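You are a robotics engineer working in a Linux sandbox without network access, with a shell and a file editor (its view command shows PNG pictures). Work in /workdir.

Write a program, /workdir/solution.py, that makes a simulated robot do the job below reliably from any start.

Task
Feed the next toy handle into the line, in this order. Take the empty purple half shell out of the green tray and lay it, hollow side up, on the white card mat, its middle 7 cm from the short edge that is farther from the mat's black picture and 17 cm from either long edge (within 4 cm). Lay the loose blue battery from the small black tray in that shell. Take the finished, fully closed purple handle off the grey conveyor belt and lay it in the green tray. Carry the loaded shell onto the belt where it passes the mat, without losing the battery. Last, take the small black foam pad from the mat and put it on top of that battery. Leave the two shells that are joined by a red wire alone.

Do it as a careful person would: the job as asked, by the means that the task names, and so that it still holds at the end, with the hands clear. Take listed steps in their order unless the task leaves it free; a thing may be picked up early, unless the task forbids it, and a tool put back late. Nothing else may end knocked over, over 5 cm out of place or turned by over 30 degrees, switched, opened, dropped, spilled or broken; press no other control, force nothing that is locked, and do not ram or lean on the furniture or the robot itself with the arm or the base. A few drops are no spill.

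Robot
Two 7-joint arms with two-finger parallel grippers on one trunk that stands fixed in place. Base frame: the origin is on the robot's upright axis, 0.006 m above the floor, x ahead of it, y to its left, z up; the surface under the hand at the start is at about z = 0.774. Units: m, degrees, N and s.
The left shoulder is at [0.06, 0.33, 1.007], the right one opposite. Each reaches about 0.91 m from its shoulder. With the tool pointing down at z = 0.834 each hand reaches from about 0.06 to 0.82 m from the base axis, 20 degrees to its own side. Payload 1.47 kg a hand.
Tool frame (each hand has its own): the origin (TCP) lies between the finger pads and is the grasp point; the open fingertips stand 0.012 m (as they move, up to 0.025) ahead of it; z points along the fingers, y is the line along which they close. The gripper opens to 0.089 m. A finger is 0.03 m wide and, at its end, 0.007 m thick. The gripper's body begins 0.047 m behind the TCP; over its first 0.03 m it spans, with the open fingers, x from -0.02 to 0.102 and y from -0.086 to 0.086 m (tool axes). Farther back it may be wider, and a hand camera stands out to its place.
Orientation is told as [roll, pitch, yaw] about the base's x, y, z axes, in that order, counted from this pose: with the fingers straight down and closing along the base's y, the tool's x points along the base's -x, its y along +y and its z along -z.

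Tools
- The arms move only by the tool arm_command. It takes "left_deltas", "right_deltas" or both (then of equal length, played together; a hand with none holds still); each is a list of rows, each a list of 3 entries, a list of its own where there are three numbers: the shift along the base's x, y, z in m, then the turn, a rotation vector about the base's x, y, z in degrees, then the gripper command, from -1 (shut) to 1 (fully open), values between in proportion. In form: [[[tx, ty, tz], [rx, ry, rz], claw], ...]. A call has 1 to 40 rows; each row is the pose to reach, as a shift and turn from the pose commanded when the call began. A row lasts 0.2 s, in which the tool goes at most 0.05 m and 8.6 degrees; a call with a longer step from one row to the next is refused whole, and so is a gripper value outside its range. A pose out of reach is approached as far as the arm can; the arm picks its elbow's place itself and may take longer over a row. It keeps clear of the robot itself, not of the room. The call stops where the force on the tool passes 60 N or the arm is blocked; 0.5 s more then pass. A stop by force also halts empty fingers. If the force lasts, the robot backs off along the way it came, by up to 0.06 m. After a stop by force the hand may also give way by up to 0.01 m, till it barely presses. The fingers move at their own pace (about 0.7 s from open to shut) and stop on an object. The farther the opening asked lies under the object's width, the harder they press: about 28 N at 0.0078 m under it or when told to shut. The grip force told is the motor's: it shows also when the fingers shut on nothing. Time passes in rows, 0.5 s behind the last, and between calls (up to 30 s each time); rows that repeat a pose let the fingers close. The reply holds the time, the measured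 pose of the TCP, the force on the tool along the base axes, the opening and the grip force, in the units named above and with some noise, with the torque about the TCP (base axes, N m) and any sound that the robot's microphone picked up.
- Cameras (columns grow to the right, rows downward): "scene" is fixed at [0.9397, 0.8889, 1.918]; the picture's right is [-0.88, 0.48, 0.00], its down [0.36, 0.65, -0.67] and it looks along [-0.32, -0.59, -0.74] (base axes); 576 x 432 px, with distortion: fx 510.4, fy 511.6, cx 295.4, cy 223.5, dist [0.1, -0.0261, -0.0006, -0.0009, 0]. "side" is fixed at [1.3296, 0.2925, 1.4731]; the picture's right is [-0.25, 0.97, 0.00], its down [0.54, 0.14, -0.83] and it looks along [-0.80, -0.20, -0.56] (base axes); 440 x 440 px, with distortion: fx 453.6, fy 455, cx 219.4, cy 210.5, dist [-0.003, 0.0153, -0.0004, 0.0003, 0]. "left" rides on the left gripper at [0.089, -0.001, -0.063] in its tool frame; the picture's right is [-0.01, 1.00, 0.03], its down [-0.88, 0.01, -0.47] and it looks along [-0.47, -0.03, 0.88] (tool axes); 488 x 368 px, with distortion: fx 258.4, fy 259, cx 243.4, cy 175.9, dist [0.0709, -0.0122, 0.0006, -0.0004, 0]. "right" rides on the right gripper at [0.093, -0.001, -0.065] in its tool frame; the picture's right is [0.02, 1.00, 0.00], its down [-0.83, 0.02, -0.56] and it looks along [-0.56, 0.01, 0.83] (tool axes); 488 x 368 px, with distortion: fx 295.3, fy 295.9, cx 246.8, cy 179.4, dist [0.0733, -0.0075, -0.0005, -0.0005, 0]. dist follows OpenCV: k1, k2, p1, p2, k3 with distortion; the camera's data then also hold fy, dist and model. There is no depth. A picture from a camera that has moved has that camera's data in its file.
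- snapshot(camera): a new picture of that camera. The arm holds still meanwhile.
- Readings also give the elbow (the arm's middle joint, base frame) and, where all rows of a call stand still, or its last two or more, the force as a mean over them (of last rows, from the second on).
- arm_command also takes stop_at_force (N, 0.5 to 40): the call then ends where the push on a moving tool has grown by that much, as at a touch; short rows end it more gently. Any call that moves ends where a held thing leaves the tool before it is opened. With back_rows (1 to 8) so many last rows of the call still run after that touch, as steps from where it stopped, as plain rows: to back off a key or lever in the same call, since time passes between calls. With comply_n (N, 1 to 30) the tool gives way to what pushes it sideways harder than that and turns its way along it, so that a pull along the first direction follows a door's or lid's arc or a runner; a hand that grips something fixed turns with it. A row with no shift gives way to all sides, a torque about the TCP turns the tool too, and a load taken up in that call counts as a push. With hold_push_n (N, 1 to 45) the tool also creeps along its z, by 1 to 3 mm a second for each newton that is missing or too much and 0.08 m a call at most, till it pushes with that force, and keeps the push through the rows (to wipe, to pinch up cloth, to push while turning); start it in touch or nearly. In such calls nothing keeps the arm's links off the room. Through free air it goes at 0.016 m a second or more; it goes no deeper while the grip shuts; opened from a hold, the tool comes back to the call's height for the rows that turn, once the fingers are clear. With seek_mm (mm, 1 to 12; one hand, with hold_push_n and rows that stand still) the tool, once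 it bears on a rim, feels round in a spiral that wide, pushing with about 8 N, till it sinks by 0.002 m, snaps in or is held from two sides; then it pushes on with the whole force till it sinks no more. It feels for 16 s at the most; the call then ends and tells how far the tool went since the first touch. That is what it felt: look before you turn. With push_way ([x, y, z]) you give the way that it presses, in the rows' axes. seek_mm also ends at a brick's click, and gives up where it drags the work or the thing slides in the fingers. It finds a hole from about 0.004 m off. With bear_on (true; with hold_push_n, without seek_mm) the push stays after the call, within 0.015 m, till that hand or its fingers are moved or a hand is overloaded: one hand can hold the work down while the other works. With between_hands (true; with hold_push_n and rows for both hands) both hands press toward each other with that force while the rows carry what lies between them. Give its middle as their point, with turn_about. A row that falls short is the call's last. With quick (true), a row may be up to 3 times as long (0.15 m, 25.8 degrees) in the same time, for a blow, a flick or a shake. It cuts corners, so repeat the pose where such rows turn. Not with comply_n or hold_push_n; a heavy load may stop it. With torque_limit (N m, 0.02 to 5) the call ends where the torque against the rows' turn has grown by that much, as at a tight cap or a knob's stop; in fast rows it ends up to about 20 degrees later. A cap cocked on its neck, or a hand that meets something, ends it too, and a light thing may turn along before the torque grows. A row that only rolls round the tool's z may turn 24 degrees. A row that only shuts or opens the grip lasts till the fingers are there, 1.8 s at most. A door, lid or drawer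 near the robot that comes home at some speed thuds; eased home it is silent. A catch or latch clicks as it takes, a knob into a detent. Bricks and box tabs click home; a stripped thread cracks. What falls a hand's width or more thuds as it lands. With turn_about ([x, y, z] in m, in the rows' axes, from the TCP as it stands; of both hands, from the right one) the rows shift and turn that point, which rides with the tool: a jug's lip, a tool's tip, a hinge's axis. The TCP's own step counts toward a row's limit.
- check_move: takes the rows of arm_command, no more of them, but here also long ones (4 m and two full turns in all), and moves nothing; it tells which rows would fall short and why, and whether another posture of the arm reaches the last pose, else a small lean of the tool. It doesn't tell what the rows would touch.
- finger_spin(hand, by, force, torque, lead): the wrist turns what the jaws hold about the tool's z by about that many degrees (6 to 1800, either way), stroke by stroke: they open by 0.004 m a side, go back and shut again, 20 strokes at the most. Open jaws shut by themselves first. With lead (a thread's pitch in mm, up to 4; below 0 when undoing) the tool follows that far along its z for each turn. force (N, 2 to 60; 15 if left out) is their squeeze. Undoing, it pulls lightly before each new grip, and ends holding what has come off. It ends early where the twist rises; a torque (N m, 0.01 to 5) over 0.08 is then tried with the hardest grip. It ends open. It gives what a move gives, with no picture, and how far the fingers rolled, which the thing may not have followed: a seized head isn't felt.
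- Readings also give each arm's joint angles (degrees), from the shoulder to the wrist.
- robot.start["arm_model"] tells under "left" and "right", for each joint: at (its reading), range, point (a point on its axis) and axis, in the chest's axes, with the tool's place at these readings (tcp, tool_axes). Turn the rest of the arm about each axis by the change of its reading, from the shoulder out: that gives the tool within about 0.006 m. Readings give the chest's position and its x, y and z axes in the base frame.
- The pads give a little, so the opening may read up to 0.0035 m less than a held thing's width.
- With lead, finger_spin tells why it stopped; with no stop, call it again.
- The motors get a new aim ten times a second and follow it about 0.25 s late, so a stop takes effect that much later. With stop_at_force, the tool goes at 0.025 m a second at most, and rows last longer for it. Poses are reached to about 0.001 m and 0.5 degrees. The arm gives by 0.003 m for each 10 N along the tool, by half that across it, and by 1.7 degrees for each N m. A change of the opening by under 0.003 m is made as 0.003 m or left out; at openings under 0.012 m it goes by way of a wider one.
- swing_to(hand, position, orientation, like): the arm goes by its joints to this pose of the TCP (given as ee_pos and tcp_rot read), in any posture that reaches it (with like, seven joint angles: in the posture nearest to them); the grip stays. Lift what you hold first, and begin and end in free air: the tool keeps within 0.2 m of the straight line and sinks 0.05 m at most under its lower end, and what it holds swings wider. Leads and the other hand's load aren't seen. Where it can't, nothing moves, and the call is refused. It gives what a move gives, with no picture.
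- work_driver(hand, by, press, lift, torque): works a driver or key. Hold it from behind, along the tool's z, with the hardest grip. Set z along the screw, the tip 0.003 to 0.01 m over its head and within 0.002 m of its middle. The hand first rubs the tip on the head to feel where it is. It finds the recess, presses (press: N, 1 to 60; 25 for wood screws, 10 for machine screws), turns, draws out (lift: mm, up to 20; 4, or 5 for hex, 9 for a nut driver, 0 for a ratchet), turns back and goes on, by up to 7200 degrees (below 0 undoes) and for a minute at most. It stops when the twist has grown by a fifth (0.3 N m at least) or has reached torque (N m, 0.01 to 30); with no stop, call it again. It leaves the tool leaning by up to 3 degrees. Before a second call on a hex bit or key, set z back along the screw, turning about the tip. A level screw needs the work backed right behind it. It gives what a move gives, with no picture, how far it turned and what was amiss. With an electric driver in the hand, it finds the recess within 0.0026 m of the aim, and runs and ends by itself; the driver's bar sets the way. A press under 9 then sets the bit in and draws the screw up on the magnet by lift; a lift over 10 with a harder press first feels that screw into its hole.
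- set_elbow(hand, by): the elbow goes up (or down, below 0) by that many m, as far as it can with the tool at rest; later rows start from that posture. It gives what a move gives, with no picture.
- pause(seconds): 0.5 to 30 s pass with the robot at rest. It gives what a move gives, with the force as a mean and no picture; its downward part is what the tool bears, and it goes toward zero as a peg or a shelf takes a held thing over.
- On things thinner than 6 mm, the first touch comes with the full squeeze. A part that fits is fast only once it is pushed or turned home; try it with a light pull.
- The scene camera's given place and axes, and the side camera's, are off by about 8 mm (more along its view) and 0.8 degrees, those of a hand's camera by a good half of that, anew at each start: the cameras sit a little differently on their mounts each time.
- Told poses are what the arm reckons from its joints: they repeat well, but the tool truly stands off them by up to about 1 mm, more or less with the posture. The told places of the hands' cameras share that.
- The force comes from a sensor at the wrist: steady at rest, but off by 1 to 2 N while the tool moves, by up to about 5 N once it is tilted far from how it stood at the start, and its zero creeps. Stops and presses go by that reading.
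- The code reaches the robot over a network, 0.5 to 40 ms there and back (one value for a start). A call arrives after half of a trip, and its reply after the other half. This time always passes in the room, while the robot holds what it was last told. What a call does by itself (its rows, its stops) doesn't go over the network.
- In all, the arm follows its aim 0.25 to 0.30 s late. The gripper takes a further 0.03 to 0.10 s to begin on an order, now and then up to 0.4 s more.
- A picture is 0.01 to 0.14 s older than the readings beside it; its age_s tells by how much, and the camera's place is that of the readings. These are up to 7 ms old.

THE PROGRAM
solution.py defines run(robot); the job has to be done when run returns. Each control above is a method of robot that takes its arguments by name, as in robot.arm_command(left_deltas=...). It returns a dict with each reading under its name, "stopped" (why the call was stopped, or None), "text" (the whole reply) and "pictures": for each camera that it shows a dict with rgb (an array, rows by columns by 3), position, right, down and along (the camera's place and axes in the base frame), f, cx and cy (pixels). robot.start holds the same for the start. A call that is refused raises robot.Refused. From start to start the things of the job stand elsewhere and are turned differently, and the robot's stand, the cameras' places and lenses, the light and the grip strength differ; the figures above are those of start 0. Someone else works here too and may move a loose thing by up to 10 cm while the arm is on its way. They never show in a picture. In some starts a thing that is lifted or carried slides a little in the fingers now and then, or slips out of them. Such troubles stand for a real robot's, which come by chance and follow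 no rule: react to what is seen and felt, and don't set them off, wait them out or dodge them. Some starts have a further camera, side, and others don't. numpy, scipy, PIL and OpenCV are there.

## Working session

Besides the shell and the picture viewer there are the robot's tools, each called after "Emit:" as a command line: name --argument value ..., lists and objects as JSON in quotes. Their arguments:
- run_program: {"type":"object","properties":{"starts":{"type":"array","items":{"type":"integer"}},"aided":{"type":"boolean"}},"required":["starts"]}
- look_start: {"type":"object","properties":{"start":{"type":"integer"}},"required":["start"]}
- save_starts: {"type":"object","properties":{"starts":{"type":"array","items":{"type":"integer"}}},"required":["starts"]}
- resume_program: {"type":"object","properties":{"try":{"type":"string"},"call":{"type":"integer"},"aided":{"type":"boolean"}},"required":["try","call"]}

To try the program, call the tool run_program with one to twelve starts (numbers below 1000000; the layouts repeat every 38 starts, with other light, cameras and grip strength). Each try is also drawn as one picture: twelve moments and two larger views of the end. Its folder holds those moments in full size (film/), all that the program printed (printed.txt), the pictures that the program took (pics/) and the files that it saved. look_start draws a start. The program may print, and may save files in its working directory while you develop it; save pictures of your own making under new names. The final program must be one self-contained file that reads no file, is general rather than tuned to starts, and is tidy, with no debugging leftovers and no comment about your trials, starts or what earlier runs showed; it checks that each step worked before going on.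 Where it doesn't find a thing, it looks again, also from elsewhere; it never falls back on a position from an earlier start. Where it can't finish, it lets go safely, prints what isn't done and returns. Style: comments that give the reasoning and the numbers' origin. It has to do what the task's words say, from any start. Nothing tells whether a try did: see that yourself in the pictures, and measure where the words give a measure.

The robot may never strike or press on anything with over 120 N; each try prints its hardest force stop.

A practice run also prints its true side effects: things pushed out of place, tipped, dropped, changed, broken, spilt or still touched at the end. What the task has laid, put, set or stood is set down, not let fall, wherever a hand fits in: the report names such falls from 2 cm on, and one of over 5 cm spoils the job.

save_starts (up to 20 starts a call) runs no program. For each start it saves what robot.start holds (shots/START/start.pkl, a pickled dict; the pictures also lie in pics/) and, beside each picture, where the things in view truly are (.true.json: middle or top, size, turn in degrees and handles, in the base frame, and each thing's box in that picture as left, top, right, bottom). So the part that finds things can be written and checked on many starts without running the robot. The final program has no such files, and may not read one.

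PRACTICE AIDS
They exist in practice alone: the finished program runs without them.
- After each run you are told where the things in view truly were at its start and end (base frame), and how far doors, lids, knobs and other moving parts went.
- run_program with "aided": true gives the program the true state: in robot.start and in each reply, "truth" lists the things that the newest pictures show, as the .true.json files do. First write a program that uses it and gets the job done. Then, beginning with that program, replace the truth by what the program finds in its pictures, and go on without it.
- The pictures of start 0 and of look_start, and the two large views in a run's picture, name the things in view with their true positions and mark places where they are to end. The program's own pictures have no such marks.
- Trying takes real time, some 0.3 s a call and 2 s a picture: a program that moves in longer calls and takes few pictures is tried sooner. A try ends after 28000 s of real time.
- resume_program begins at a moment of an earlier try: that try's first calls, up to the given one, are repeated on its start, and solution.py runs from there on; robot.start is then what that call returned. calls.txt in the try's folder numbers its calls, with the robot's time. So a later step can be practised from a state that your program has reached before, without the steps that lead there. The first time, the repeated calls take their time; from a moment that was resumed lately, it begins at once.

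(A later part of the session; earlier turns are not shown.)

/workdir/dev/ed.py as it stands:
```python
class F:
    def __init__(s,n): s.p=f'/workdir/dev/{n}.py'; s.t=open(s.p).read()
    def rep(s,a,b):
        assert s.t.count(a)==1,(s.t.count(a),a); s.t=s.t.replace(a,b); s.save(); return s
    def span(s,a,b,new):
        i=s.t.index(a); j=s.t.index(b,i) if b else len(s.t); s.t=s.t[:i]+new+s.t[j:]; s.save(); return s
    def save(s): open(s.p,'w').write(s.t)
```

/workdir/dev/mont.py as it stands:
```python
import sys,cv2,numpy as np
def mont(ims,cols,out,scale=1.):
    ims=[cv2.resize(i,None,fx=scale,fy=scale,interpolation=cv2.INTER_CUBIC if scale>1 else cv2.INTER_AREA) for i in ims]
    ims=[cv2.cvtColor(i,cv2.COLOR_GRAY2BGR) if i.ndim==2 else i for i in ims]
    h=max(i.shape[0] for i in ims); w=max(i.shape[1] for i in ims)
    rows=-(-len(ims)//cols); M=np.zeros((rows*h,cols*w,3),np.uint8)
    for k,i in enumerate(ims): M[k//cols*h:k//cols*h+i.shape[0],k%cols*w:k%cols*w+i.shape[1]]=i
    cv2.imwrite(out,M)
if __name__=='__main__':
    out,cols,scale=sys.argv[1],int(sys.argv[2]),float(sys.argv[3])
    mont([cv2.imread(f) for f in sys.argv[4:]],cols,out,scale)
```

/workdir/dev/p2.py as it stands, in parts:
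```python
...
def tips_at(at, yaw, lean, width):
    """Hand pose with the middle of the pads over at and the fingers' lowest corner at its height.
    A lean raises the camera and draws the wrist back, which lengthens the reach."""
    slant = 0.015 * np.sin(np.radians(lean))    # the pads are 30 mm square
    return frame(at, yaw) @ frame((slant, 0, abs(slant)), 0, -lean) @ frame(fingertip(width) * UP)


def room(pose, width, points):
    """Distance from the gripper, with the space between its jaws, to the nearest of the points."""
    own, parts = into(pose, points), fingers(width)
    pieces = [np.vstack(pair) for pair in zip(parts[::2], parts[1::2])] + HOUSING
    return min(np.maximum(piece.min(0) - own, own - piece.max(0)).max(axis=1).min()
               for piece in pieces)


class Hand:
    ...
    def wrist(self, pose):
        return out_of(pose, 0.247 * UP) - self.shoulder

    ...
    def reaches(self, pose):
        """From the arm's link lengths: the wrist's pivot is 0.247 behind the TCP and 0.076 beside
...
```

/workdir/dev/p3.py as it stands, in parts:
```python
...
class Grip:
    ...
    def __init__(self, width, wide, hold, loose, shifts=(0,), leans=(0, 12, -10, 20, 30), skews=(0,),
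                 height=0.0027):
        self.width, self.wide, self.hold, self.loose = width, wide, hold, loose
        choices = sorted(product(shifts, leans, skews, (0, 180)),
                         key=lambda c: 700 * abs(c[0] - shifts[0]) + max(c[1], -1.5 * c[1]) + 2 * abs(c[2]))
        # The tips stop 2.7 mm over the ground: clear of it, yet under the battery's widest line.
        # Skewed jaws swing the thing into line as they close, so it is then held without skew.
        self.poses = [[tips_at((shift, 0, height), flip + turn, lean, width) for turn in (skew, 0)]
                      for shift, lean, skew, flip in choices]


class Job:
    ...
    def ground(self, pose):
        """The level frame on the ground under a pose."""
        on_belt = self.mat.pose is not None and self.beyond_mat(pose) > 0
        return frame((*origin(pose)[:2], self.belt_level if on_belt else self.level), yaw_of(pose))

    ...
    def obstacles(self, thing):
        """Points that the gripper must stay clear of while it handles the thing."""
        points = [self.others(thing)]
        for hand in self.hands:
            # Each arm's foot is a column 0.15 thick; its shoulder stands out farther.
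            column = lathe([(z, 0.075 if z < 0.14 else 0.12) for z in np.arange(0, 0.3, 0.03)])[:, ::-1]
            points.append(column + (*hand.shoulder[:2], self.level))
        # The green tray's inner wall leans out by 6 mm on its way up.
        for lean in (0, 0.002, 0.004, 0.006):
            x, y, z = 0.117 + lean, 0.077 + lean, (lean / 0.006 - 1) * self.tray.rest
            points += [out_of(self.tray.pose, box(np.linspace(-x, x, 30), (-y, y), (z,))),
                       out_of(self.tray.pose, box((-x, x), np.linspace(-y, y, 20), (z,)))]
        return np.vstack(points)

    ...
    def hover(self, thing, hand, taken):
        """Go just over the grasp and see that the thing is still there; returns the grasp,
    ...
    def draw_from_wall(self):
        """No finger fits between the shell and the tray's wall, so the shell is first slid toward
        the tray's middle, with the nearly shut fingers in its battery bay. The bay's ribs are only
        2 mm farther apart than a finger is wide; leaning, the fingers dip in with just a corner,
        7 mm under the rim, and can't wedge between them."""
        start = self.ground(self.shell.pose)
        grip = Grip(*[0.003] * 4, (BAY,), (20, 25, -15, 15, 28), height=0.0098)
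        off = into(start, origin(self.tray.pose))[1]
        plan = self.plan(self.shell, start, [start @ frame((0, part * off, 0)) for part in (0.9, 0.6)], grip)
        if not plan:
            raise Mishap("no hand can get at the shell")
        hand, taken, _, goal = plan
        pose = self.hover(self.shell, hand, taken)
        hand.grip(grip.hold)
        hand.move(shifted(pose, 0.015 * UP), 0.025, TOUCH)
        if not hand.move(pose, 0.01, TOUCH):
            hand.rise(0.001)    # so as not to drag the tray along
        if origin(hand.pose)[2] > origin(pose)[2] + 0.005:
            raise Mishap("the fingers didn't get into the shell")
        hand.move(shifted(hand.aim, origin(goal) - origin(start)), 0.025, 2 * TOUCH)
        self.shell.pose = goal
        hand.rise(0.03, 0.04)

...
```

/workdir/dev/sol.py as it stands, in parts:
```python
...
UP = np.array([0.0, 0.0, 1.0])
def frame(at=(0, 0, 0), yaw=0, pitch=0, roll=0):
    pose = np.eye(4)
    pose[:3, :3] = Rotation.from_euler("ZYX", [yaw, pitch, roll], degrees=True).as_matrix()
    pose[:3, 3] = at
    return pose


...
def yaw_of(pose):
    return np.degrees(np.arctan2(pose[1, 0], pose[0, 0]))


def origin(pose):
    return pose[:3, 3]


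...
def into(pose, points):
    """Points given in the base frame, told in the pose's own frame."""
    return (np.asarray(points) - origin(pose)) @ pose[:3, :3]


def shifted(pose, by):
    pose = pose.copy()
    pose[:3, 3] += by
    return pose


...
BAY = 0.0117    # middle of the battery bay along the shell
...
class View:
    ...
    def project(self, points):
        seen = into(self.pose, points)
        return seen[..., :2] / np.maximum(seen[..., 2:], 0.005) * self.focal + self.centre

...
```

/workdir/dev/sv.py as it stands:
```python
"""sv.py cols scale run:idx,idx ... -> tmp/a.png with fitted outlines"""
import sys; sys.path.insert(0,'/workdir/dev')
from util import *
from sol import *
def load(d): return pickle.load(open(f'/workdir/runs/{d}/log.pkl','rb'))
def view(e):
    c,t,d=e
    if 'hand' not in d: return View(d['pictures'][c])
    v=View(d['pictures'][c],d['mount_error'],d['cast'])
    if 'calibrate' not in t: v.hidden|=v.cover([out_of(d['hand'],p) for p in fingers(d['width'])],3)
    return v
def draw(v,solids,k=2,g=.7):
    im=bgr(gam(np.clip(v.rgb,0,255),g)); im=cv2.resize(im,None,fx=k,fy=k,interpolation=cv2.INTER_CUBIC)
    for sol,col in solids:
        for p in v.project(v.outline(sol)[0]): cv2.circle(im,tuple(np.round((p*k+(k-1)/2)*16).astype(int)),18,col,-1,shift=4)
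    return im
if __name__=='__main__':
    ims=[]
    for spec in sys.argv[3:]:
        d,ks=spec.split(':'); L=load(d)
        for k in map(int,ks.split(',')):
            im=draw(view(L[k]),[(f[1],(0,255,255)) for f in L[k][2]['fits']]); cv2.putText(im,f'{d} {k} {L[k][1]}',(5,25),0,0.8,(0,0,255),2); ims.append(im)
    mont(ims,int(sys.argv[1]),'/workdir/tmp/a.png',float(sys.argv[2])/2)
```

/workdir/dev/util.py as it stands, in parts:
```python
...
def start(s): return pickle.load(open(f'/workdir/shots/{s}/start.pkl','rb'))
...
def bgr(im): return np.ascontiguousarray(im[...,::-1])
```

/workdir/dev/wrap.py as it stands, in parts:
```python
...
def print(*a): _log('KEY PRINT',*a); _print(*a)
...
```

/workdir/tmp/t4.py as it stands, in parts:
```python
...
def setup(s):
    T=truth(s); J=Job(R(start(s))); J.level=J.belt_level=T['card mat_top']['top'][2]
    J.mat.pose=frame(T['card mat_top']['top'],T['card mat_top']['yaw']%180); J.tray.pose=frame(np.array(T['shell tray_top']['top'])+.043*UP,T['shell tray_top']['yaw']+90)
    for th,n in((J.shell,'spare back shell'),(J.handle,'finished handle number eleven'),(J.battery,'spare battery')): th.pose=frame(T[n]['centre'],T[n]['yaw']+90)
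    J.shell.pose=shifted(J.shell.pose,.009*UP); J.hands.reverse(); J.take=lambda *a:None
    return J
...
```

```bash
cd /workdir; cat > tmp/t5.py <<'EOF'
import sys; sys.path.insert(0,'tmp')
from t4 import *
for s in (17,22,26,24,13):
    J=setup(s); start=J.ground(J.shell.pose); print(s,'shell',origin(start),yaw_of(start),'tray',origin(J.tray.pose),yaw_of(J.tray.pose))
    off=into(start,origin(J.tray.pose))[1]; obs=J.obstacles(J.shell)
    for h in J.hands:
      for flip in (0,180):
        for lean in (20,15,-15):
            o=[]
            for part in (0,.6):
                P=start@frame((0,part*off,0))@tips_at((BAY,0,.0098),flip,lean,.003)
                w=h.wrist(P); x,y,z=w@P[:3,:3]
                o.append('%d%d st %.2f r %.2f x %.2f tw %d room %.3f'%(h.reaches(P),h.reaches(shifted(P,.085*UP)),np.hypot(np.hypot(x,y)-.076,z),np.hypot(*w[:2]),w[0],np.degrees(np.arctan2(y,x)),room(P,.003,obs)))
            if abs(yaw_of(P))<90 or '11' in o[0][:2]: print('  ',h.name,int(yaw_of(P)),lean,*o,sep=' | ')
EOF
python3 tmp/t5.py; python3 -c "
import sys; sys.path.insert(0,'dev')
from util import *
mont([bgr(start(s)['pictures']['scene']['rgb']) for s in (17,22,26,24)],2,'tmp/a.png',1.0)"
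```

```text
17 shell [ 0.357 -0.384  0.772] 179.0 tray [ 0.373 -0.326  0.816] 179.0
   | right | -1 | 20 | 00 st 0.13 r 0.20 x 0.20 tw -13 room 0.003 | 00 st 0.13 r 0.20 x 0.20 tw -3 room 0.023
   | right | -1 | 15 | 00 st 0.15 r 0.23 x 0.22 tw -12 room 0.004 | 00 st 0.15 r 0.22 x 0.22 tw -3 room 0.024
   | right | -1 | -15 | 11 st 0.29 r 0.36 x 0.35 tw -8 room 0.003 | 11 st 0.29 r 0.35 x 0.35 tw -2 room 0.011
   | left | -1 | 20 | 00 st 0.66 r 0.74 x 0.20 tw -73 room 0.003 | 00 st 0.63 r 0.71 x 0.20 tw -72 room 0.023
   | left | -1 | 15 | 00 st 0.67 r 0.75 x 0.22 tw -71 room 0.004 | 00 st 0.64 r 0.71 x 0.22 tw -70 room 0.024
   | left | -1 | -15 | 00 st 0.72 r 0.80 x 0.35 tw -64 room 0.003 | 00 st 0.69 r 0.77 x 0.35 tw -63 room 0.011
22 shell [ 0.342 -0.359  0.781] -98.00000000000004 tray [ 0.286 -0.337  0.825] -98.00000000000003
   | right | -98 | 20 | 11 st 0.23 r 0.30 x 0.29 tw 103 room 0.003 | 11 st 0.19 r 0.26 x 0.26 tw 104 room 0.023
   | right | -98 | 15 | 11 st 0.22 r 0.29 x 0.29 tw 100 room 0.003 | 01 st 0.19 r 0.26 x 0.25 tw 101 room 0.024
   | right | -98 | -15 | 11 st 0.22 r 0.29 x 0.27 tw 79 room 0.003 | 01 st 0.19 r 0.26 x 0.24 tw 78 room 0.016
   | right | 81 | 20 | 11 st 0.23 r 0.30 x 0.27 tw -103 room 0.003 | 11 st 0.20 r 0.26 x 0.23 tw -105 room 0.023
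   | right | 81 | 15 | 11 st 0.22 r 0.29 x 0.27 tw -100 room 0.003 | 01 st 0.19 r 0.26 x 0.24 tw -101 room 0.024
   | right | 81 | -15 | 11 st 0.22 r 0.29 x 0.29 tw -79 room 0.003 | 01 st 0.19 r 0.26 x 0.25 tw -78 room 0.011
   | left | -98 | 20 | 11 st 0.61 r 0.68 x 0.29 tw 34 room 0.003 | 11 st 0.59 r 0.66 x 0.26 tw 31 room 0.023
   | left | 81 | 20 | 00 st 0.76 r 0.83 x 0.27 tw -151 room 0.003 | 00 st 0.75 r 0.82 x 0.23 tw -153 room 0.023
   | left | 81 | 15 | 00 st 0.74 r 0.81 x 0.27 tw -151 room 0.003 | 00 st 0.73 r 0.80 x 0.24 tw -153 room 0.024
   | left | 81 | -15 | 00 st 0.62 r 0.70 x 0.29 tw -147 room 0.003 | 00 st 0.61 r 0.68 x 0.25 tw -149 room 0.011
26 shell [ 0.246 -0.314  0.774] 76.0 tray [ 0.299 -0.342  0.817] 76.0
   | right | 76 | 20 | 00 st 0.11 r 0.18 x 0.17 tw -90 room -0.003 | 00 st 0.14 r 0.21 x 0.20 tw -90 room 0.017
   | right | 76 | 15 | 00 st 0.11 r 0.18 x 0.17 tw -84 room -0.003 | 00 st 0.14 r 0.21 x 0.21 tw -85 room 0.017
   | right | 76 | -15 | 01 st 0.16 r 0.22 x 0.20 tw -55 room 0.000 | 01 st 0.19 r 0.25 x 0.24 tw -59 room 0.017
   | left | 76 | 20 | 00 st 0.67 r 0.74 x 0.17 tw -150 room -0.003 | 00 st 0.68 r 0.75 x 0.20 tw -148 room 0.017
   | left | 76 | 15 | 00 st 0.65 r 0.72 x 0.17 tw -150 room -0.003 | 00 st 0.66 r 0.74 x 0.21 tw -148 room 0.017
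   | left | 76 | -15 | 00 st 0.53 r 0.60 x 0.20 tw -145 room 0.000 | 00 st 0.55 r 0.62 x 0.24 tw -143 room 0.017
   | left | -104 | 20 | 11 st 0.51 r 0.59 x 0.21 tw 35 room -0.012 | 11 st 0.53 r 0.61 x 0.24 tw 38 room 0.009
   | left | -104 | 15 | 11 st 0.53 r 0.60 x 0.20 tw 34 room -0.015 | 11 st 0.55 r 0.62 x 0.24 tw 36 room 0.012
24 shell [ 0.302 -0.276  0.788] -1.0 tray [ 0.286 -0.334  0.832] -1.0
   | right | -1 | 20 | 00 st 0.11 r 0.17 x 0.17 tw 18 room 0.001 | 00 st 0.10 r 0.17 x 0.17 tw 7 room -0.002
   | right | -1 | 15 | 00 st 0.13 r 0.20 x 0.19 tw 16 room 0.003 | 00 st 0.12 r 0.19 x 0.19 tw 6 room 0.011
   | right | -1 | -15 | 11 st 0.26 r 0.32 x 0.32 tw 11 room 0.004 | 11 st 0.26 r 0.32 x 0.32 tw 4 room 0.016
   | left | -1 | 20 | 11 st 0.55 r 0.63 x 0.17 tw -73 room 0.001 | 11 st 0.59 r 0.66 x 0.17 tw -73 room -0.002
   | left | -1 | 15 | 11 st 0.56 r 0.63 x 0.19 tw -71 room 0.003 | 11 st 0.59 r 0.67 x 0.19 tw -72 room 0.011
   | left | -1 | -15 | 10 st 0.61 r 0.69 x 0.32 tw -63 room 0.004 | 00 st 0.65 r 0.72 x 0.32 tw -64 room 0.016
   | left | 179 | -15 | 11 st 0.56 r 0.63 x 0.19 tw 108 room 0.003 | 11 st 0.59 r 0.67 x 0.19 tw 107 room 0.011
13 shell [ 0.289 -0.279  0.783] 8.0 tray [ 0.283 -0.339  0.826] 8.0
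   | right | 8 | 20 | 00 st 0.09 r 0.16 x 0.15 tw 6 room -0.008 | 00 st 0.09 r 0.16 x 0.16 tw -5 room -0.008
   | right | 8 | 15 | 00 st 0.11 r 0.18 x 0.17 tw 5 room 0.004 | 00 st 0.11 r 0.18 x 0.18 tw -5 room 0.007
   | right | 8 | -15 | 11 st 0.25 r 0.31 x 0.31 tw 3 room 0.004 | 11 st 0.25 r 0.31 x 0.31 tw -3 room 0.017
   | left | 8 | 20 | 11 st 0.56 r 0.64 x 0.15 tw -83 room -0.008 | 11 st 0.60 r 0.67 x 0.16 tw -83 room -0.008
   | left | 8 | 15 | 11 st 0.57 r 0.64 x 0.17 tw -81 room 0.004 | 11 st 0.60 r 0.68 x 0.18 tw -81 room 0.007
   | left | 8 | -15 | 11 st 0.60 r 0.67 x 0.31 tw -72 room 0.004 | 00 st 0.63 r 0.71 x 0.31 tw -73 room 0.017
   | left | -172 | 20 | 11 st 0.61 r 0.68 x 0.33 tw 108 room 0.004 | 00 st 0.64 r 0.71 x 0.33 tw 107 room 0.023
   | left | -172 | 15 | 11 st 0.60 r 0.67 x 0.31 tw 107 room 0.004 | 00 st 0.63 r 0.71 x 0.31 tw 106 room 0.025
   | left | -172 | -15 | 11 st 0.57 r 0.64 x 0.17 tw 98 room 0.004 | 11 st 0.60 r 0.68 x 0.18 tw 98 room 0.007
```

View /workdir/tmp/a.png

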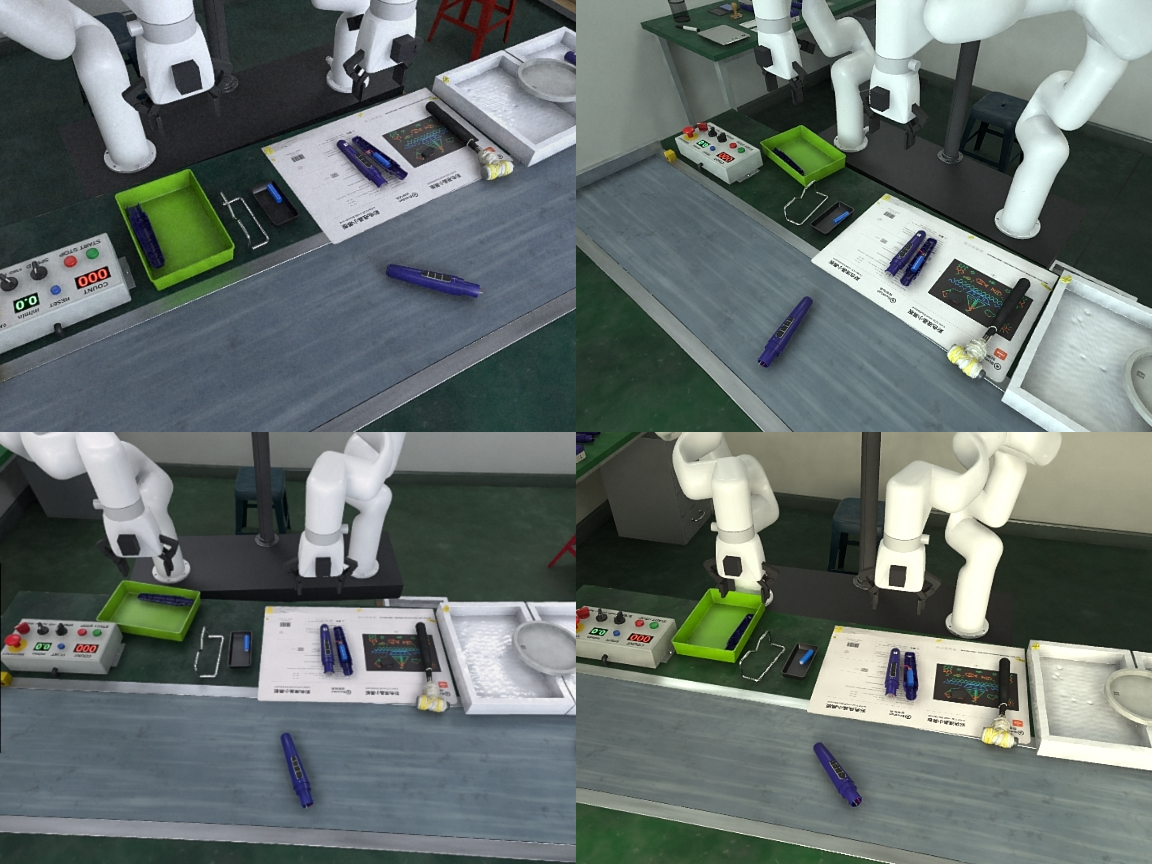

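```bash
cd /workdir/dev; cat > /tmp/e.py <<'EOF'
from ed import F
F('p3').rep("0.075 if z < 0.14 else 0.12","0.07 if z < 0.19 else 0.11")\
.span('        choices = sorted(product(shifts','        # The tips stop','''        choices = sorted(product(shifts, leans, skews, (0, 180)),
                         key=lambda c: 1.2 * shifts.index(c[0]) + leans.index(c[1]) + abs(c[2]) / 5)
''').rep('''        off = into(start, origin(self.tray.pose))[1]
        plan = self.plan(self.shell, start, [start @ frame((0, part * off, 0)) for part in (0.9, 0.6)], grip)
''','''        off = into(start, origin(self.tray.pose))[1]
        inward = frame((0, 0.002 * np.sign(off), 0))    # keeps the knuckles off the wall
        goals = [start @ frame((0, part * off, 0)) for part in (0.9, 0.6)]
        plan = self.plan(self.shell, start @ inward, goals, grip)
''').rep("pose = self.hover(self.shell, hand, taken)","pose = self.hover(self.shell, hand, inward @ taken)")
EOF
python3 - < /tmp/e.py; cd ..; dev/mk wrap padaid; python3 tmp/t4.py | cut -d'|' -f1-3 | paste - - 
```

```text
987 dev/sol.py
0 drag r 10 -14 | r lean 0 x -15 yaw -3 | l lean 24 x 6 yaw -141 	1 drag r -10 20 | r lean 0 x 5 yaw -2 | l lean 24 x 6 yaw -39 
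2 drag r 3 19 | r lean 0 x 5 yaw 3 | l lean 14 x 3 yaw 3 	3 drag r 14 20 | r lean 0 x 5 yaw 4 | l lean 24 x 6 yaw -12 
4 drag r 6 -14 | r lean 0 x 5 yaw 1 | l lean 14 x 3 yaw -21 	5 drag l -4 20 | l lean 0 x 5 yaw -2 | l lean 14 x 3 yaw -4 
6 drag r -15 20 | r lean 0 x 5 yaw -4 | l lean 14 x -16 yaw -43 	7 drag r -6 -14 | r lean 0 x 5 yaw 3 | r lean 35 x 8 yaw -6 
8 drag r -5 19 | r lean 0 x 5 yaw -1 | l lean 24 x 6 yaw -5 	9 drag r -4 -15 | r lean 0 x 5 yaw -1 | l lean 14 x -16 yaw -18 
10 drag r -3 19 | r lean 0 x 5 yaw 6 | l lean 14 x 3 yaw -3 	11 drag l 7 20 | r lean 0 x 5 yaw 6 | l lean 0 x 0 yaw 7 
12 drag r -3 -15 | r lean 0 x 5 yaw 0 | l lean 14 x 3 yaw -17 	13 drag r 8 -15 | r lean -10 x 2 yaw -1 | l lean 14 x -16 yaw -144 
14 drag r 11 19 | r lean 0 x 5 yaw 6 | l lean 14 x 3 yaw -1 	15 drag r 3 19 | r lean 0 x 5 yaw 7 | l lean 35 x 8 yaw -11 
16 drag r 12 -14 | r lean 0 x 5 yaw 2 | l lean 14 x 3 yaw -15 	17 NODRAG | r lean 0 x 5 yaw -1 | l lean 24 x 6 yaw -1 
18 drag r -1 20 | r lean 0 x 5 yaw 5 | l lean 0 x 0 yaw -1 	19 drag l 1 24 | l lean 0 x 5 yaw -3 | l lean 42 x 10 yaw 1 
20 drag r 2 -14 | r lean 0 x 5 yaw 4 | l lean 35 x 8 yaw -25 	21 drag r 3 -15 | r lean 0 x 5 yaw 2 | r lean 35 x 8 yaw 3 
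22 NODRAG | l lean 12 x 8 yaw 2 | l lean 14 x 3 yaw -98 	23 drag r -12 19 | r lean 0 x 5 yaw -2 | l lean 14 x -16 yaw -12 
24 drag r -1 -15 | l lean 12 x 8 yaw 0 | l lean 14 x 3 yaw -1 	25 drag r 2 19 | r lean 0 x 5 yaw 7 | r lean 50 x 11 yaw 2 
26 drag l -104 20 | l lean 11 x 1 yaw -4 | l lean 35 x 8 yaw -104 	27 drag l -8 19 | r lean 0 x 5 yaw -2 | l lean 35 x 8 yaw -36 
28 drag r -5 -15 | r lean 0 x 5 yaw -5 | l lean 35 x 8 yaw -32 	29 drag r 13 -15 | r lean 0 x 5 yaw 3 | l lean 14 x 3 yaw -15 
30 drag l 7 20 | r lean 0 x 5 yaw 6 | l lean 0 x 0 yaw 7 	31 drag r -3 19 | r lean 0 x 5 yaw -2 | l lean 24 x 6 yaw -3 
32 drag r 0 -15 | r lean 0 x 5 yaw -4 | r lean 42 x -29 yaw 13 	33 drag r -2 -14 | r lean 0 x 5 yaw -1 | l lean 14 x -16 yaw -2 
34 drag r -1 20 | r lean 0 x 5 yaw 7 | l lean 14 x 3 yaw -14 	35 drag r 8 -15 | l lean 0 x 5 yaw 5 | l lean 14 x 3 yaw 8 
36 drag l 5 19 | r lean 0 x 5 yaw 0 | l lean 14 x 3 yaw 5 	37 drag l -177 -14 | l lean 0 x 5 yaw 2 | l lean 0 x 0 yaw 2 
```

Emit:
run_program --starts '[2,26]' --aided true

```text
start 2: the program ran to its end; ended at 195 s after 130 calls; force stops 0; side effects: none; picture: runs/012_start2/film.png
truly, at the start (base frame, m): spare back shell middle [0.422, -0.211, 0.795], turned -87.0 degrees; card mat top [0.382, 0.271, 0.787], turned -86.0 degrees; spare battery middle [0.409, -0.038, 0.794], turned -117.0 degrees; finished handle number eleven middle [0.723, 0.138, 0.801], turned -46.0 degrees; shell tray top [0.411, -0.271, 0.787], turned -87.0 degrees; conveyor belt top [0.709, 0.237, 0.784], turned -88.0 degrees; foam pad middle [0.422, 0.365, 0.792]; wire tool rest middle [0.449, -0.123, 0.812], turned -83.0 degrees; toy handle number one power button middle [0.412, 0.199, 0.81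], slid to -0.0 (shut 0.0, open 0.001); toy handle number one mode button middle [0.397, 0.197, 0.809], slid to -0.0 (shut 0.0, open 0.001); toy handle number one plus button middle [0.384, 0.195, 0.808], slid to -0.0 (shut 0.0, open 0.001); toy handle number one minus button middle [0.37, 0.194, 0.808], slid to -0.0 (shut 0.0, open 0.001); front shell middle [0.39, 0.196, 0.798], turned -83.0 degrees; battery middle [0.403, 0.243, 0.798], turned -79.0 degrees; small parts tray middle [0.426, -0.042, 0.794], turned -84.0 degrees; toy handle number one middle [0.391, 0.24, 0.794], turned -79.0 degrees
truly, at the end (base frame, m): spare back shell middle [0.396, 0.08, 0.794], turned -86.0 degrees; card mat top [0.382, 0.271, 0.787], turned -86.0 degrees; spare battery middle [0.409, -0.038, 0.794], turned -117.0 degrees; finished handle number eleven middle [0.723, 0.138, 0.801], turned -46.0 degrees; shell tray top [0.411, -0.271, 0.787], turned -87.0 degrees; conveyor belt top [0.709, 0.237, 0.784], turned -88.0 degrees; foam pad middle [0.422, 0.365, 0.792]; crumpled wad of tape middle [0.243, 0.537, 0.838], turned -16.0 degrees; main switch middle [0.443, -0.623, 0.858], turned to 45.0 degrees (shut -45.0, open 45.0); direction switch middle [0.441, -0.573, 0.858], turned to -30.0 degrees (shut -30.0, open 30.0); round parts dish middle [0.368, 0.785, 0.843], turned -88.0 degrees; foam tray middle [0.376, 0.663, 0.811], turned -85.0 degrees; speed dial middle [0.439, -0.524, 0.858], turned to 0.0 degrees (shut -90.0, open 90.0); emergency stop knob middle [0.494, -0.617, 0.868], slid to 0.0 (shut 0.0, open 0.008); flat strip of tape middle [0.246, 0.509, 0.787], turned -103.0 degrees; stop button middle [0.437, -0.469, 0.853], slid to -0.0 (shut 0.0, open 0.004)
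truly, parts that move: toy handle number one power button slides from 0 (shut) to 1 (open) mm: -0 at the start, -0 to -0 on the way, -0 at the end; toy handle number one mode button slides from 0 (shut) to 1 (open) mm: -0 at the start, -0 to -0 on the way, -0 at the end; toy handle number one plus button slides from 0 (shut) to 1 (open) mm: -0 at the start, -0 to -0 on the way, -0 at the end; toy handle number one minus button slides from 0 (shut) to 1 (open) mm: -0 at the start, -0 to -0 on the way, -0 at the end; start button slides from 0 (shut) to 4 (open) mm: -0 at the start, -0 to -0 on the way, -0 at the end; stop button slides from 0 (shut) to 4 (open) mm: -0 at the start, -0 to -0 on the way, -0 at the end; main switch turns from -45 (shut) to 45 (open) degrees: 45 at the start, 45 to 45 on the way, 45 at the end; direction switch turns from -30 (shut) to 30 (open) degrees: -30 at the start, -30 to -30 on the way, -30 at the end
Not done: lay the empty shell on the mat; lay the battery in the shell; lay the finished handle in the green tray; carry the loaded shell onto the belt; put the foam pad on the battery

start 26: the program ran to its end; ended at 398 s after 286 calls; force stops 1, the hardest at 60 N; side effects: cell is still touched; picture: runs/012_start26/film.png
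truly, at the start (base frame, m): spare back shell middle [0.246, -0.314, 0.782], turned -14.0 degrees; card mat top [0.46, 0.245, 0.774], turned -94.0 degrees; spare battery middle [0.426, -0.058, 0.781], turned 91.0 degrees; finished handle number eleven middle [0.807, 0.067, 0.788], turned -75.0 degrees; shell tray top [0.299, -0.342, 0.774], turned -14.0 degrees; conveyor belt top [0.78, 0.168, 0.771], turned -96.0 degrees; foam pad middle [0.513, 0.334, 0.779]; toy handle number one plus button middle [0.451, 0.171, 0.795], slid to -0.0 (shut 0.0, open 0.001); toy handle number one minus button middle [0.438, 0.171, 0.795], slid to -0.0 (shut 0.0, open 0.001); toy handle number one mode button middle [0.465, 0.17, 0.796], slid to -0.0 (shut 0.0, open 0.001); toy handle number one power button middle [0.48, 0.17, 0.797], slid to -0.0 (shut 0.0, open 0.001); front shell middle [0.458, 0.17, 0.785], turned -91.0 degrees; battery lead middle [0.436, 0.193, 0.784]; battery middle [0.477, 0.215, 0.785], turned -87.0 degrees; toy handle number one middle [0.465, 0.214, 0.781], turned -87.0 degrees; wire tool rest middle [0.463, -0.156, 0.799], turned -95.0 degrees
truly, at the end (base frame, m): spare back shell middle [0.446, 0.056, 0.781], turned 86.0 degrees; card mat top [0.46, 0.245, 0.774], turned -94.0 degrees; spare battery middle [0.281, 0.65, 1.028], turned -90.0 degrees; finished handle number eleven middle [0.807, 0.067, 0.788], turned -75.0 degrees; shell tray top [0.299, -0.342, 0.774], turned -14.0 degrees; conveyor belt top [0.78, 0.168, 0.771], turned -96.0 degrees; foam pad middle [0.513, 0.334, 0.779]; main switch middle [0.401, -0.649, 0.845], turned to 45.0 degrees (shut -45.0, open 45.0); direction switch middle [0.406, -0.599, 0.845], turned to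 -30.0 degrees (shut -30.0, open 30.0); emergency stop knob middle [0.452, -0.649, 0.855], slid to 0.0 (shut 0.0, open 0.008); speed dial middle [0.411, -0.549, 0.845], turned to 0.0 degrees (shut -90.0, open 90.0); crumpled wad of tape middle [0.358, 0.528, 0.825], turned -24.0 degrees; stop button middle [0.416, -0.495, 0.84], slid to -0.0 (shut 0.0, open 0.004); reset button middle [0.463, -0.534, 0.84], slid to -0.0 (shut 0.0, open 0.004); start button middle [0.42, -0.455, 0.84], slid to -0.0 (shut 0.0, open 0.004); flat strip of tape middle [0.357, 0.5, 0.774], turned -111.0 degrees
truly, parts that move: toy handle number one plus button slides from 0 (shut) to 1 (open) mm: -0 at the start, -0 to -0 on the way, -0 at the end; toy handle number one minus button slides from 0 (shut) to 1 (open) mm: -0 at the start, -0 to -0 on the way, -0 at the end; toy handle number one mode button slides from 0 (shut) to 1 (open) mm: -0 at the start, -0 to -0 on the way, -0 at the end; toy handle number one power button slides from 0 (shut) to 1 (open) mm: -0 at the start, -0 to -0 on the way, -0 at the end; start button slides from 0 (shut) to 4 (open) mm: -0 at the start, -0 to -0 on the way, -0 at the end; stop button slides from 0 (shut) to 4 (open) mm: -0 at the start, -0 to -0 on the way, -0 at the end; reset button slides from 0 (shut) to 4 (open) mm: -0 at the start, -0 to -0 on the way, -0 at the end; speed dial turns from -90 (shut) to 90 (open) degrees: 0 at the start, 0 to 0 on the way, 0 at the end
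Trying again: the right arm was held up
Trying again: the battery is nowhere to be seen
Trying again: the battery is nowhere to be seen
Trying again: the battery is nowhere to be seen
Trying again: the battery is nowhere to be seen
Trying again: the battery is nowhere to be seen
Trying again: the battery is nowhere to be seen
Not done: lay the battery in the shell; lay the finished handle in the green tray; carry the loaded shell onto the belt; put the foam pad on the battery
```

```bash
cd /workdir; dev/key
```

```text
== 012_start2: survey:T@61 shell_to_:F@187 <lambda>:T@195 
180:KEY PRINT Not done: lay the empty shell on the mat; lay the battery in the shell; lay the finished handle in the green tray; carry the loaded shell onto the belt; put
== 012_start26: survey:T@63 shell_to_:T@136 battery_t:F@398 <lambda>:T@398 
132:  stops so far1, the hardest at 60 N
133:  stops so far1, the hardest at 60 N
134:  stops so far1, the hardest at 60 N
135:  stops so far1, the hardest at 60 N
136:  stops so far1, the hardest at 60 N
137:  stops so far1, the hardest at 60 N
138:  stops so far1, the hardest at 60 N
144:  stops so far1, the hardest at 60 N
```

```bash
cd /workdir; sed -n 44,100p runs/012_start2/log.txt | cut -c1-190; echo ......; sed -n 112,150p runs/012_start26/log.txt | sed 's/KEY force stops.*//' | cut -c1-290
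```

```text
  r 60.2 n 10 [0.4935, -0.2532, 0.9962] [0 0 0] w 0.0 17.9 F [0.6, 0.0, 0.1] q [ 25  -7 -14 120  -2  67  11]  
  r 61.8 n 2 [0.4935, -0.2528, 0.996] [0 0 0] w 0.0884 0.2 F [0.6, 0.0, 0.1] q [ 25  -7 -14 120  -2  67  11]  
snap 8 right survey/find/find/look
    search green tray 0.60 [ 0.412 -0.272] 0.27 [ 0.3  -0.32] 0.19 [ 0.532 -0.264]
    fit green tray q 0.93 [ 0.4119 -0.2699  0.8297] [ 3.1 -0.2  0.1] err [ 0.9  1.  -0.3] 0.1
KEY STEP survey True t 61.8
  r 63.0 n 3 [0.5203, -0.246, 1.069] [0 0 0] w 0.0884 0.0 F [0.3, -0.2, 0.3] q [ 25  -2 -14 103   0  79  11]  
snap 9 right shell_to_mat/find/find/wide_views/look
    search shell 0.71 [ 0.427 -0.21 ] 0.25 [ 0.341 -0.214] 0.24 [ 0.513 -0.214]
  r 64.7 n 5 [0.4714, -0.1886, 0.9629] [5 0 0] w 0.0884 0.1 F [0.4, -0.1, 0.2] q [ 28  -6  -9 125  -1  61  15]  
snap 10 right shell_to_mat/find/find/look
    search shell 0.72 [ 0.427 -0.21 ] 0.25 [ 0.341 -0.214] 0.24 [ 0.513 -0.214]
    fit shell q 0.88 [ 0.4225 -0.2099  0.8032] [ 3.1 -2.6  0.1] err [ 0.9  1.1 -1.1] 0.1
    search green tray 0.47 [ 0.412 -0.27 ] 0.25 [ 0.292 -0.302] 0.19 [ 0.532 -0.262]
    fit green tray q 0.96 [ 0.4117 -0.2699  0.8296] [ 3.1 -0.1 -0.1] err [ 0.8  1.1 -0.4] 0.1
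  r 66.2 n 4 [0.4306, -0.2112, 0.8967] [  3 -20   0] w 0.0884 0.0 F [0.2, 0.3, 0.1] q [ 26 -21  -7 157 -18  25  30]  
  r 67.2 n 2 [0.4305, -0.2111, 0.8697] [  3 -20   0] w 0.0884 0.0 F [0.4, 0.5, 0.1] q [ 24 -16  -6 159 -20  19  32]  
snap 11 right shell_to_mat/draw_from_wall/hover
    fit shell q 0.78 [ 0.4223 -0.2101  0.803 ] [ 3.1 -2.7  0.1] err [ 0.8  0.8 -1.3] 0.1
  r 68.8 n 2 [0.4304, -0.2111, 0.8695] [  3 -20   0] w 0.0019 0.0 F [0.4, 0.5, 0.2] q [ 24 -16  -6 159 -20  19  32]  
  r 71.0 n 8 [0.4304, -0.2115, 0.8399] [  3 -20   0] w 0.0019 0.1 F [0.4, 0.4, 0.3] q [ 21 -11  -5 160 -25  12  36] T 
  r 73.4 n 9 [0.4303, -0.2117, 0.8248] [  3 -20   0] w 0.0019 0.0 F [0.6, 0.7, -0.1] q [ 18  -7  -3 160 -29   9  40] T 
  r 76.3 n 12 [0.4334, -0.2654, 0.8245] [  3 -20   0] w 0.0019 0.1 F [0.4, 0.4, 0.2] q [ 18  -9 -12 163 -24   7  26] T 
  r 77.9 n 5 [0.4332, -0.2655, 0.8545] [  3 -20   0] w 0.0019 0.0 F [0.3, 0.5, 0.5] q [ 21 -16 -13 162 -20  15  22]  
  r 79.3 n 4 [0.4335, -0.2653, 0.8972] [  3 -20   0] w 0.0019 0.1 F [0.6, 0.6, 0.3] q [ 22 -24 -13 159 -18  25  20]  
  r 80.7 n 4 [0.4705, -0.243, 0.9629] [3 0 0] w 0.0019 0.1 F [0.4, -0.1, 0.6] q [ 29 -10 -16 128  -3  62  11]  
  r 82.3 n 2 [0.4705, -0.2431, 0.963] [3 0 0] w 0.0888 0.1 F [0.4, 0.0, 0.6] q [ 29 -10 -16 128  -3  62  11]  
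snap 12 right shell_to_mat/find/find/look
    search shell 0.75 [ 0.429 -0.215] 0.27 [ 0.339 -0.215] 0.24 [ 0.515 -0.207]
    fit shell q 0.89 [ 0.4229 -0.2141  0.8031] [ 2.4 -2.6  0.2] err [ 0.4  1.9 -1.2] -0.6
    search green tray 0.56 [ 0.412 -0.27 ] 0.28 [ 0.3   -0.318] 0.21 [ 0.532 -0.262]
    fit green tray q 0.96 [ 0.4117 -0.27    0.8297] [ 3.2 -0.2 -0. ] err [ 0.8  1.  -0.3] 0.2
  r 83.8 n 4 [0.4313, -0.2156, 0.8967] [  2 -20   0] w 0.0888 0.1 F [0.4, 0.5, 0.2] q [ 25 -21  -7 157 -18  26  31]  
  r 84.7 n 2 [0.431, -0.2158, 0.87] [  2 -20   0] w 0.0888 0.1 F [0.4, 0.4, 0.3] q [ 23 -17  -6 159 -20  20  33]  
snap 13 right shell_to_mat/draw_from_wall/hover
    fit shell q 0.76 [ 0.4226 -0.2145  0.803 ] [ 2.3 -2.8  0.2] err [ 0.   1.5 -1.3] -0.7
  r 86.4 n 2 [0.431, -0.2158, 0.8698] [  2 -20   0] w 0.0019 0.0 F [0.3, 0.3, 0.2] q [ 23 -17  -6 159 -20  20  33]  
  r 88.5 n 8 [0.4302, -0.2163, 0.8395] [  2 -20   0] w 0.0019 0.1 F [0.3, 0.7, 0.3] q [ 20 -11  -4 160 -25  13  36] T 
  r 90.9 n 9 [0.4304, -0.2166, 0.8242] [  2 -20   0] w 0.0019 0.1 F [0.2, 0.5, 0.4] q [ 17  -8  -3 160 -29   9  40] T 
  r 93.7 n 11 [0.4327, -0.266, 0.8246] [  2 -20   0] w 0.0019 0.1 F [0.8, 0.5, 0.2] q [ 17 -10 -11 163 -24   7  27] T 
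  r 95.3 n 5 [0.4327, -0.2661, 0.8546] [  2 -20   0] w 0.0019 0.1 F [0.3, 0.5, 0.1] q [ 20 -16 -12 162 -20  15  24]  
  r 96.7 n 4 [0.4326, -0.266, 0.8972] [  2 -20   0] w 0.0019 0.0 F [0.5, 0.7, 0.2] q [ 24 -24 -15 159 -20  26  23]  
  r 98.0 n 4 [0.4708, -0.2441, 0.9629] [2 0 0] w 0.0019 0.0 F [0.4, -0.2, 0.0] q [ 31 -10 -18 128  -4  62  12]  
  r 99.6 n 2 [0.4706, -0.2444, 0.9628] [2 0 0] w 0.0888 0.1 F [0.3, -0.1, 0.0] q [ 31 -10 -18 128  -4  62  12]  
snap 14 right shell_to_mat/find/find/look
    search shell 0.72 [ 0.425 -0.219] 0.28 [ 0.515 -0.219] 0.26 [ 0.339 -0.223]
    fit shell q 0.91 [ 0.4232 -0.2197  0.8033] [ 1.3 -2.7  0. ] err [-0.4  1.3 -1. ] 0.3
    search green tray 0.54 [ 0.412 -0.27 ] 0.27 [ 0.3   -0.318] 0.21 [ 0.532 -0.262]
    fit green tray q 0.96 [ 0.4116 -0.2699  0.8297] [ 3.2 -0.2 -0. ] err [ 0.6  1.1 -0.3] 0.2
  r 101.1 n 4 [0.431, -0.2213, 0.896] [  1 -20   0] w 0.0888 0.0 F [0.7, 0.4, 0.5] q [ 26 -22  -9 157 -20  26  32]  
  r 102.1 n 2 [0.4307, -0.2214, 0.8697] [  1 -20   0] w 0.0888 0.1 F [0.4, 0.6, 0.4] q [ 24 -17  -8 159 -22  20  34]  
snap 15 right shell_to_mat/draw_from_wall/hover
    fit shell q 0.87 [ 0.4231 -0.2201  0.8032] [ 1.3 -2.9  0. ] err [-0.5  0.9 -1.1] 0.3
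  r 103.7 n 2 [0.4307, -0.2214, 0.8698] [  1 -20   0] w 0.0033 0.1 F [0.5, 0.7, 0.4] q [ 24 -17  -8 159 -22  20  34]  
  r 105.9 n 8 [0.4313, -0.2219, 0.8395] [  1 -20   0] w 0.0033 0.0 F [0.6, 0.4, 0.3] q [ 21 -11  -6 160 -27  13  38] T 
  r 108.3 n 9 [0.4312, -0.2216, 0.8247] [  1 -20   0] w 0.0033 0.1 F [0.3, 0.3, 0.2] q [ 18  -8  -5 160 -31   9  42] T 
  r 110.9 n 10 [0.4321, -0.2673, 0.8246] [  1 -20   0] w 0.0033 0.2 F [0.4, 0.5, 0.0] q [ 18 -10 -12 163 -27   8  30] T 
......
snap 16 left shell_to_mat/find/find/look
    search shell 0.77 [0.448 0.057] 0.63 [0.456 0.165] 0.28 [0.362 0.064]
    fit shell q 0.94 [0.4453 0.0569 0.7906] [176.2  -2.4  -0. ] err [ 1.2 -0.8  0.3] 0.2
KEY STEP shell_to_mat True t 136.3
  l 138.3 n 7 [0.4692, -0.1404, 1.0648] [0 0 0] w 0.0885 0.2 F [-0.2, 0.1, 0.1] q [ 54  35 -10  53   6  93  46]  
snap 17 left battery_to_shell/find/find/wide_views/look
    search battery 0.47 [ 0.423 -0.058] 0.23 [0.225 0.087] 0.23 [ 0.224 -0.325]
  l 140.2 n 6 [0.4319, -0.0528, 0.9004] [0 0 0] w 0.0885 0.0 F [-0.3, -0.1, -0.5] q [ 58  16 -13 108   4  56  43]  
snap 18 left battery_to_shell/find/find/look
    search battery 0.67 [ 0.423 -0.058] 0.35 [ 0.447 -0.056] 0.30 [ 0.398 -0.058]
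    fit battery q 0.99 [ 0.4267 -0.0572  0.7807] [ 1.4  0.  -0.1] err [-0.8 -0.8 -0.3] 0.4
    search black tray 0.43 [ 0.446 -0.076] 0.22 [ 0.388 -0.108]
    fit black tray q 0.93 [ 0.4501 -0.0735  0.7896] [-1.2  0.   0.1] err [ 1.1  1.5 -0.4] -0.2
  l 141.4 n 3 [0.427, -0.057, 0.8455] [2 0 0] w 0.0885 0.2 F [0.0, 0.1, 0.1] q [ 58  21 -12 112   6  48  44]  
snap 19 left battery_to_shell/bring/take/hover
    fit battery q 0.98 [ 0.4267 -0.0573  0.7808] [ 1.   0.1 -0.1] err [-0.7 -0.7 -0.2] 0.0
  l 143.0 n 2 [0.4265, -0.0571, 0.8456] [2 0 0] w 0.0213 0.0 F [-0.2, 0.2, 0.2] q [ 58  21 -12 112   6  48  44]  
  l 144.4 n 4 [0.4263, -0.0593, 0.8186] [1 0 0] w 0.0213 0.2 F [-0.2, 0.2, 0.2] q [ 57  24 -11 112   6  45  43]  
  l 146.4 n 9 [0.4264, -0.0596, 0.8073] [1 0 0] w 0.0213 0.0 F [-0.1, 0.4, 0.9] q [ 57  25 -11 113   7  43  43] T TOUCH
  l 147.3 n 2 [0.4262, -0.0615, 0.8081] [0 0 0] w 0.0213 0.2 F [-0.3, 0.3, 0.4] q [ 57  25 -11 112   6  43  43]  
  l 148.4 n 4 [0.4267, -0.0625, 0.8072] [0 0 0] w 0.0213 0.2 F [-0.1, 0.3, 0.0] q [ 57  25 -11 112   6  44  43] T KEY stopped in row 3 (left hand): the force on the tool passed its limit at 60 N (the readings are from after the stop); the commanded pose is now the measured one KEY stops so
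  l 149.4 n 2 [0.4269, -0.0634, 0.8082] [0 0 0] w 0.0213 0.1 F [-0.1, 0.1, 0.2] q [ 57  25 -11 112   6  44  43]   KEY stops so far1, the hardest at 60 N
  l 150.7 n 4 [0.4269, -0.0638, 0.8014] [0 0 0] w 0.0213 0.1 F [0.0, 0.2, 0.0] q [ 57  26 -10 112   7  42  43] T  KEY stops so far1, the hardest at 60 N
  l 151.9 n 2 [0.427, -0.0639, 0.8015] [0 0 0] w 0.014 28.5 F [0.1, 0.1, 0.2] q [ 57  26 -10 112   7  42  43]   KEY stops so far1, the hardest at 60 N
  l 153.7 n 6 [0.4271, -0.0635, 0.884] [0 0 0] w 0.014 27.4 F [-0.2, -0.1, -0.2] q [ 57  18 -11 108   4  54  44]   KEY stops so far1, the hardest at 60 N
  l 155.4 n 6 [0.4337, 0.0579, 0.8836] [-4  0  0] w 0.014 28.0 F [0.0, 0.0, -0.3] q [ 50   5 -14 126   2  49  31]   KEY stops so far1, the hardest at 60 N
  l 156.4 n 2 [0.4337, 0.0577, 0.8553] [-4  0  0] w 0.014 27.9 F [0.0, 0.3, -0.2] q [ 50   8 -14 128   3  44  30]   KEY stops so far1, the hardest at 60 N
snap 20 left battery_to_shell/place_on
    in hand battery [  0.2  -0.6 -20.3] 180
    fit battery q 0.88 [0.4354 0.0574 0.835 ] [-3.8 -0.1 -0.3] err [ 1.4  0.5 -0. ] 0.2
    search shell 0.41 [0.434 0.057]
    fit shell q 1.00 [0.4535 0.0562 0.7896] [176.2  -2.5   0.2] err [-7.1 -0.7 -0.7] 0.2
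  l 157.6 n 3 [0.4338, 0.0576, 0.8843] [-4  0  0] w 0.014 27.6 F [0.2, 0.1, -0.3] q [ 50   4 -14 126   2  49  31]   KEY stops so far1, the hardest at 60 N
  l 159.0 n 4 [0.4928, 0.0576, 0.9566] [-4  0  0] w 0.014 28.6 F [-0.1, 0.1, -0.3] q [ 46   8 -15 109   3  63  27]   KEY stops so far1, the hardest at 60 N
snap 21 left battery_to_shell/place_on/find/find/look
    in hand battery [  0.1  -0.5 -20.6] 180
    search shell 0.64 [0.457 0.165] 0.53 [0.446 0.056] 0.31 [0.349 0.079]
    fit shell q 0.91 [0.4532 0.1662 0.7902] [-2.2 -2.6  0.1] err [   0.9 -110.4   -0.1] -178.2
  l 160.4 n 4 [0.4925, 0.1682, 0.9563] [-2  0  0] w 0.014 27.8 F [0.0, 0.0, -0.2] q [ 40  -1 -19 120   0  61  19]   KEY stops so far1, the hardest at 60 N
```

```bash
cd /workdir; python3 - <<'EOF'
import sys; sys.path.insert(0,'dev')
from sv import *
L=load('012_start2'); M=load('012_start26')
ims=[]
for e in (L[15],L[19],M[16],M[20]):
    v=view(e); P=e[2]['poses']['shell']; c=v.project(origin(P)); 
    im=draw(v,[],3,.5); x=int(c[0]*3); ims.append(im[:,max(0,x-190):max(0,x-190)+380])
mont(ims,4,'tmp/a.png',1.0)
EOF
```

```text
(no output)
```

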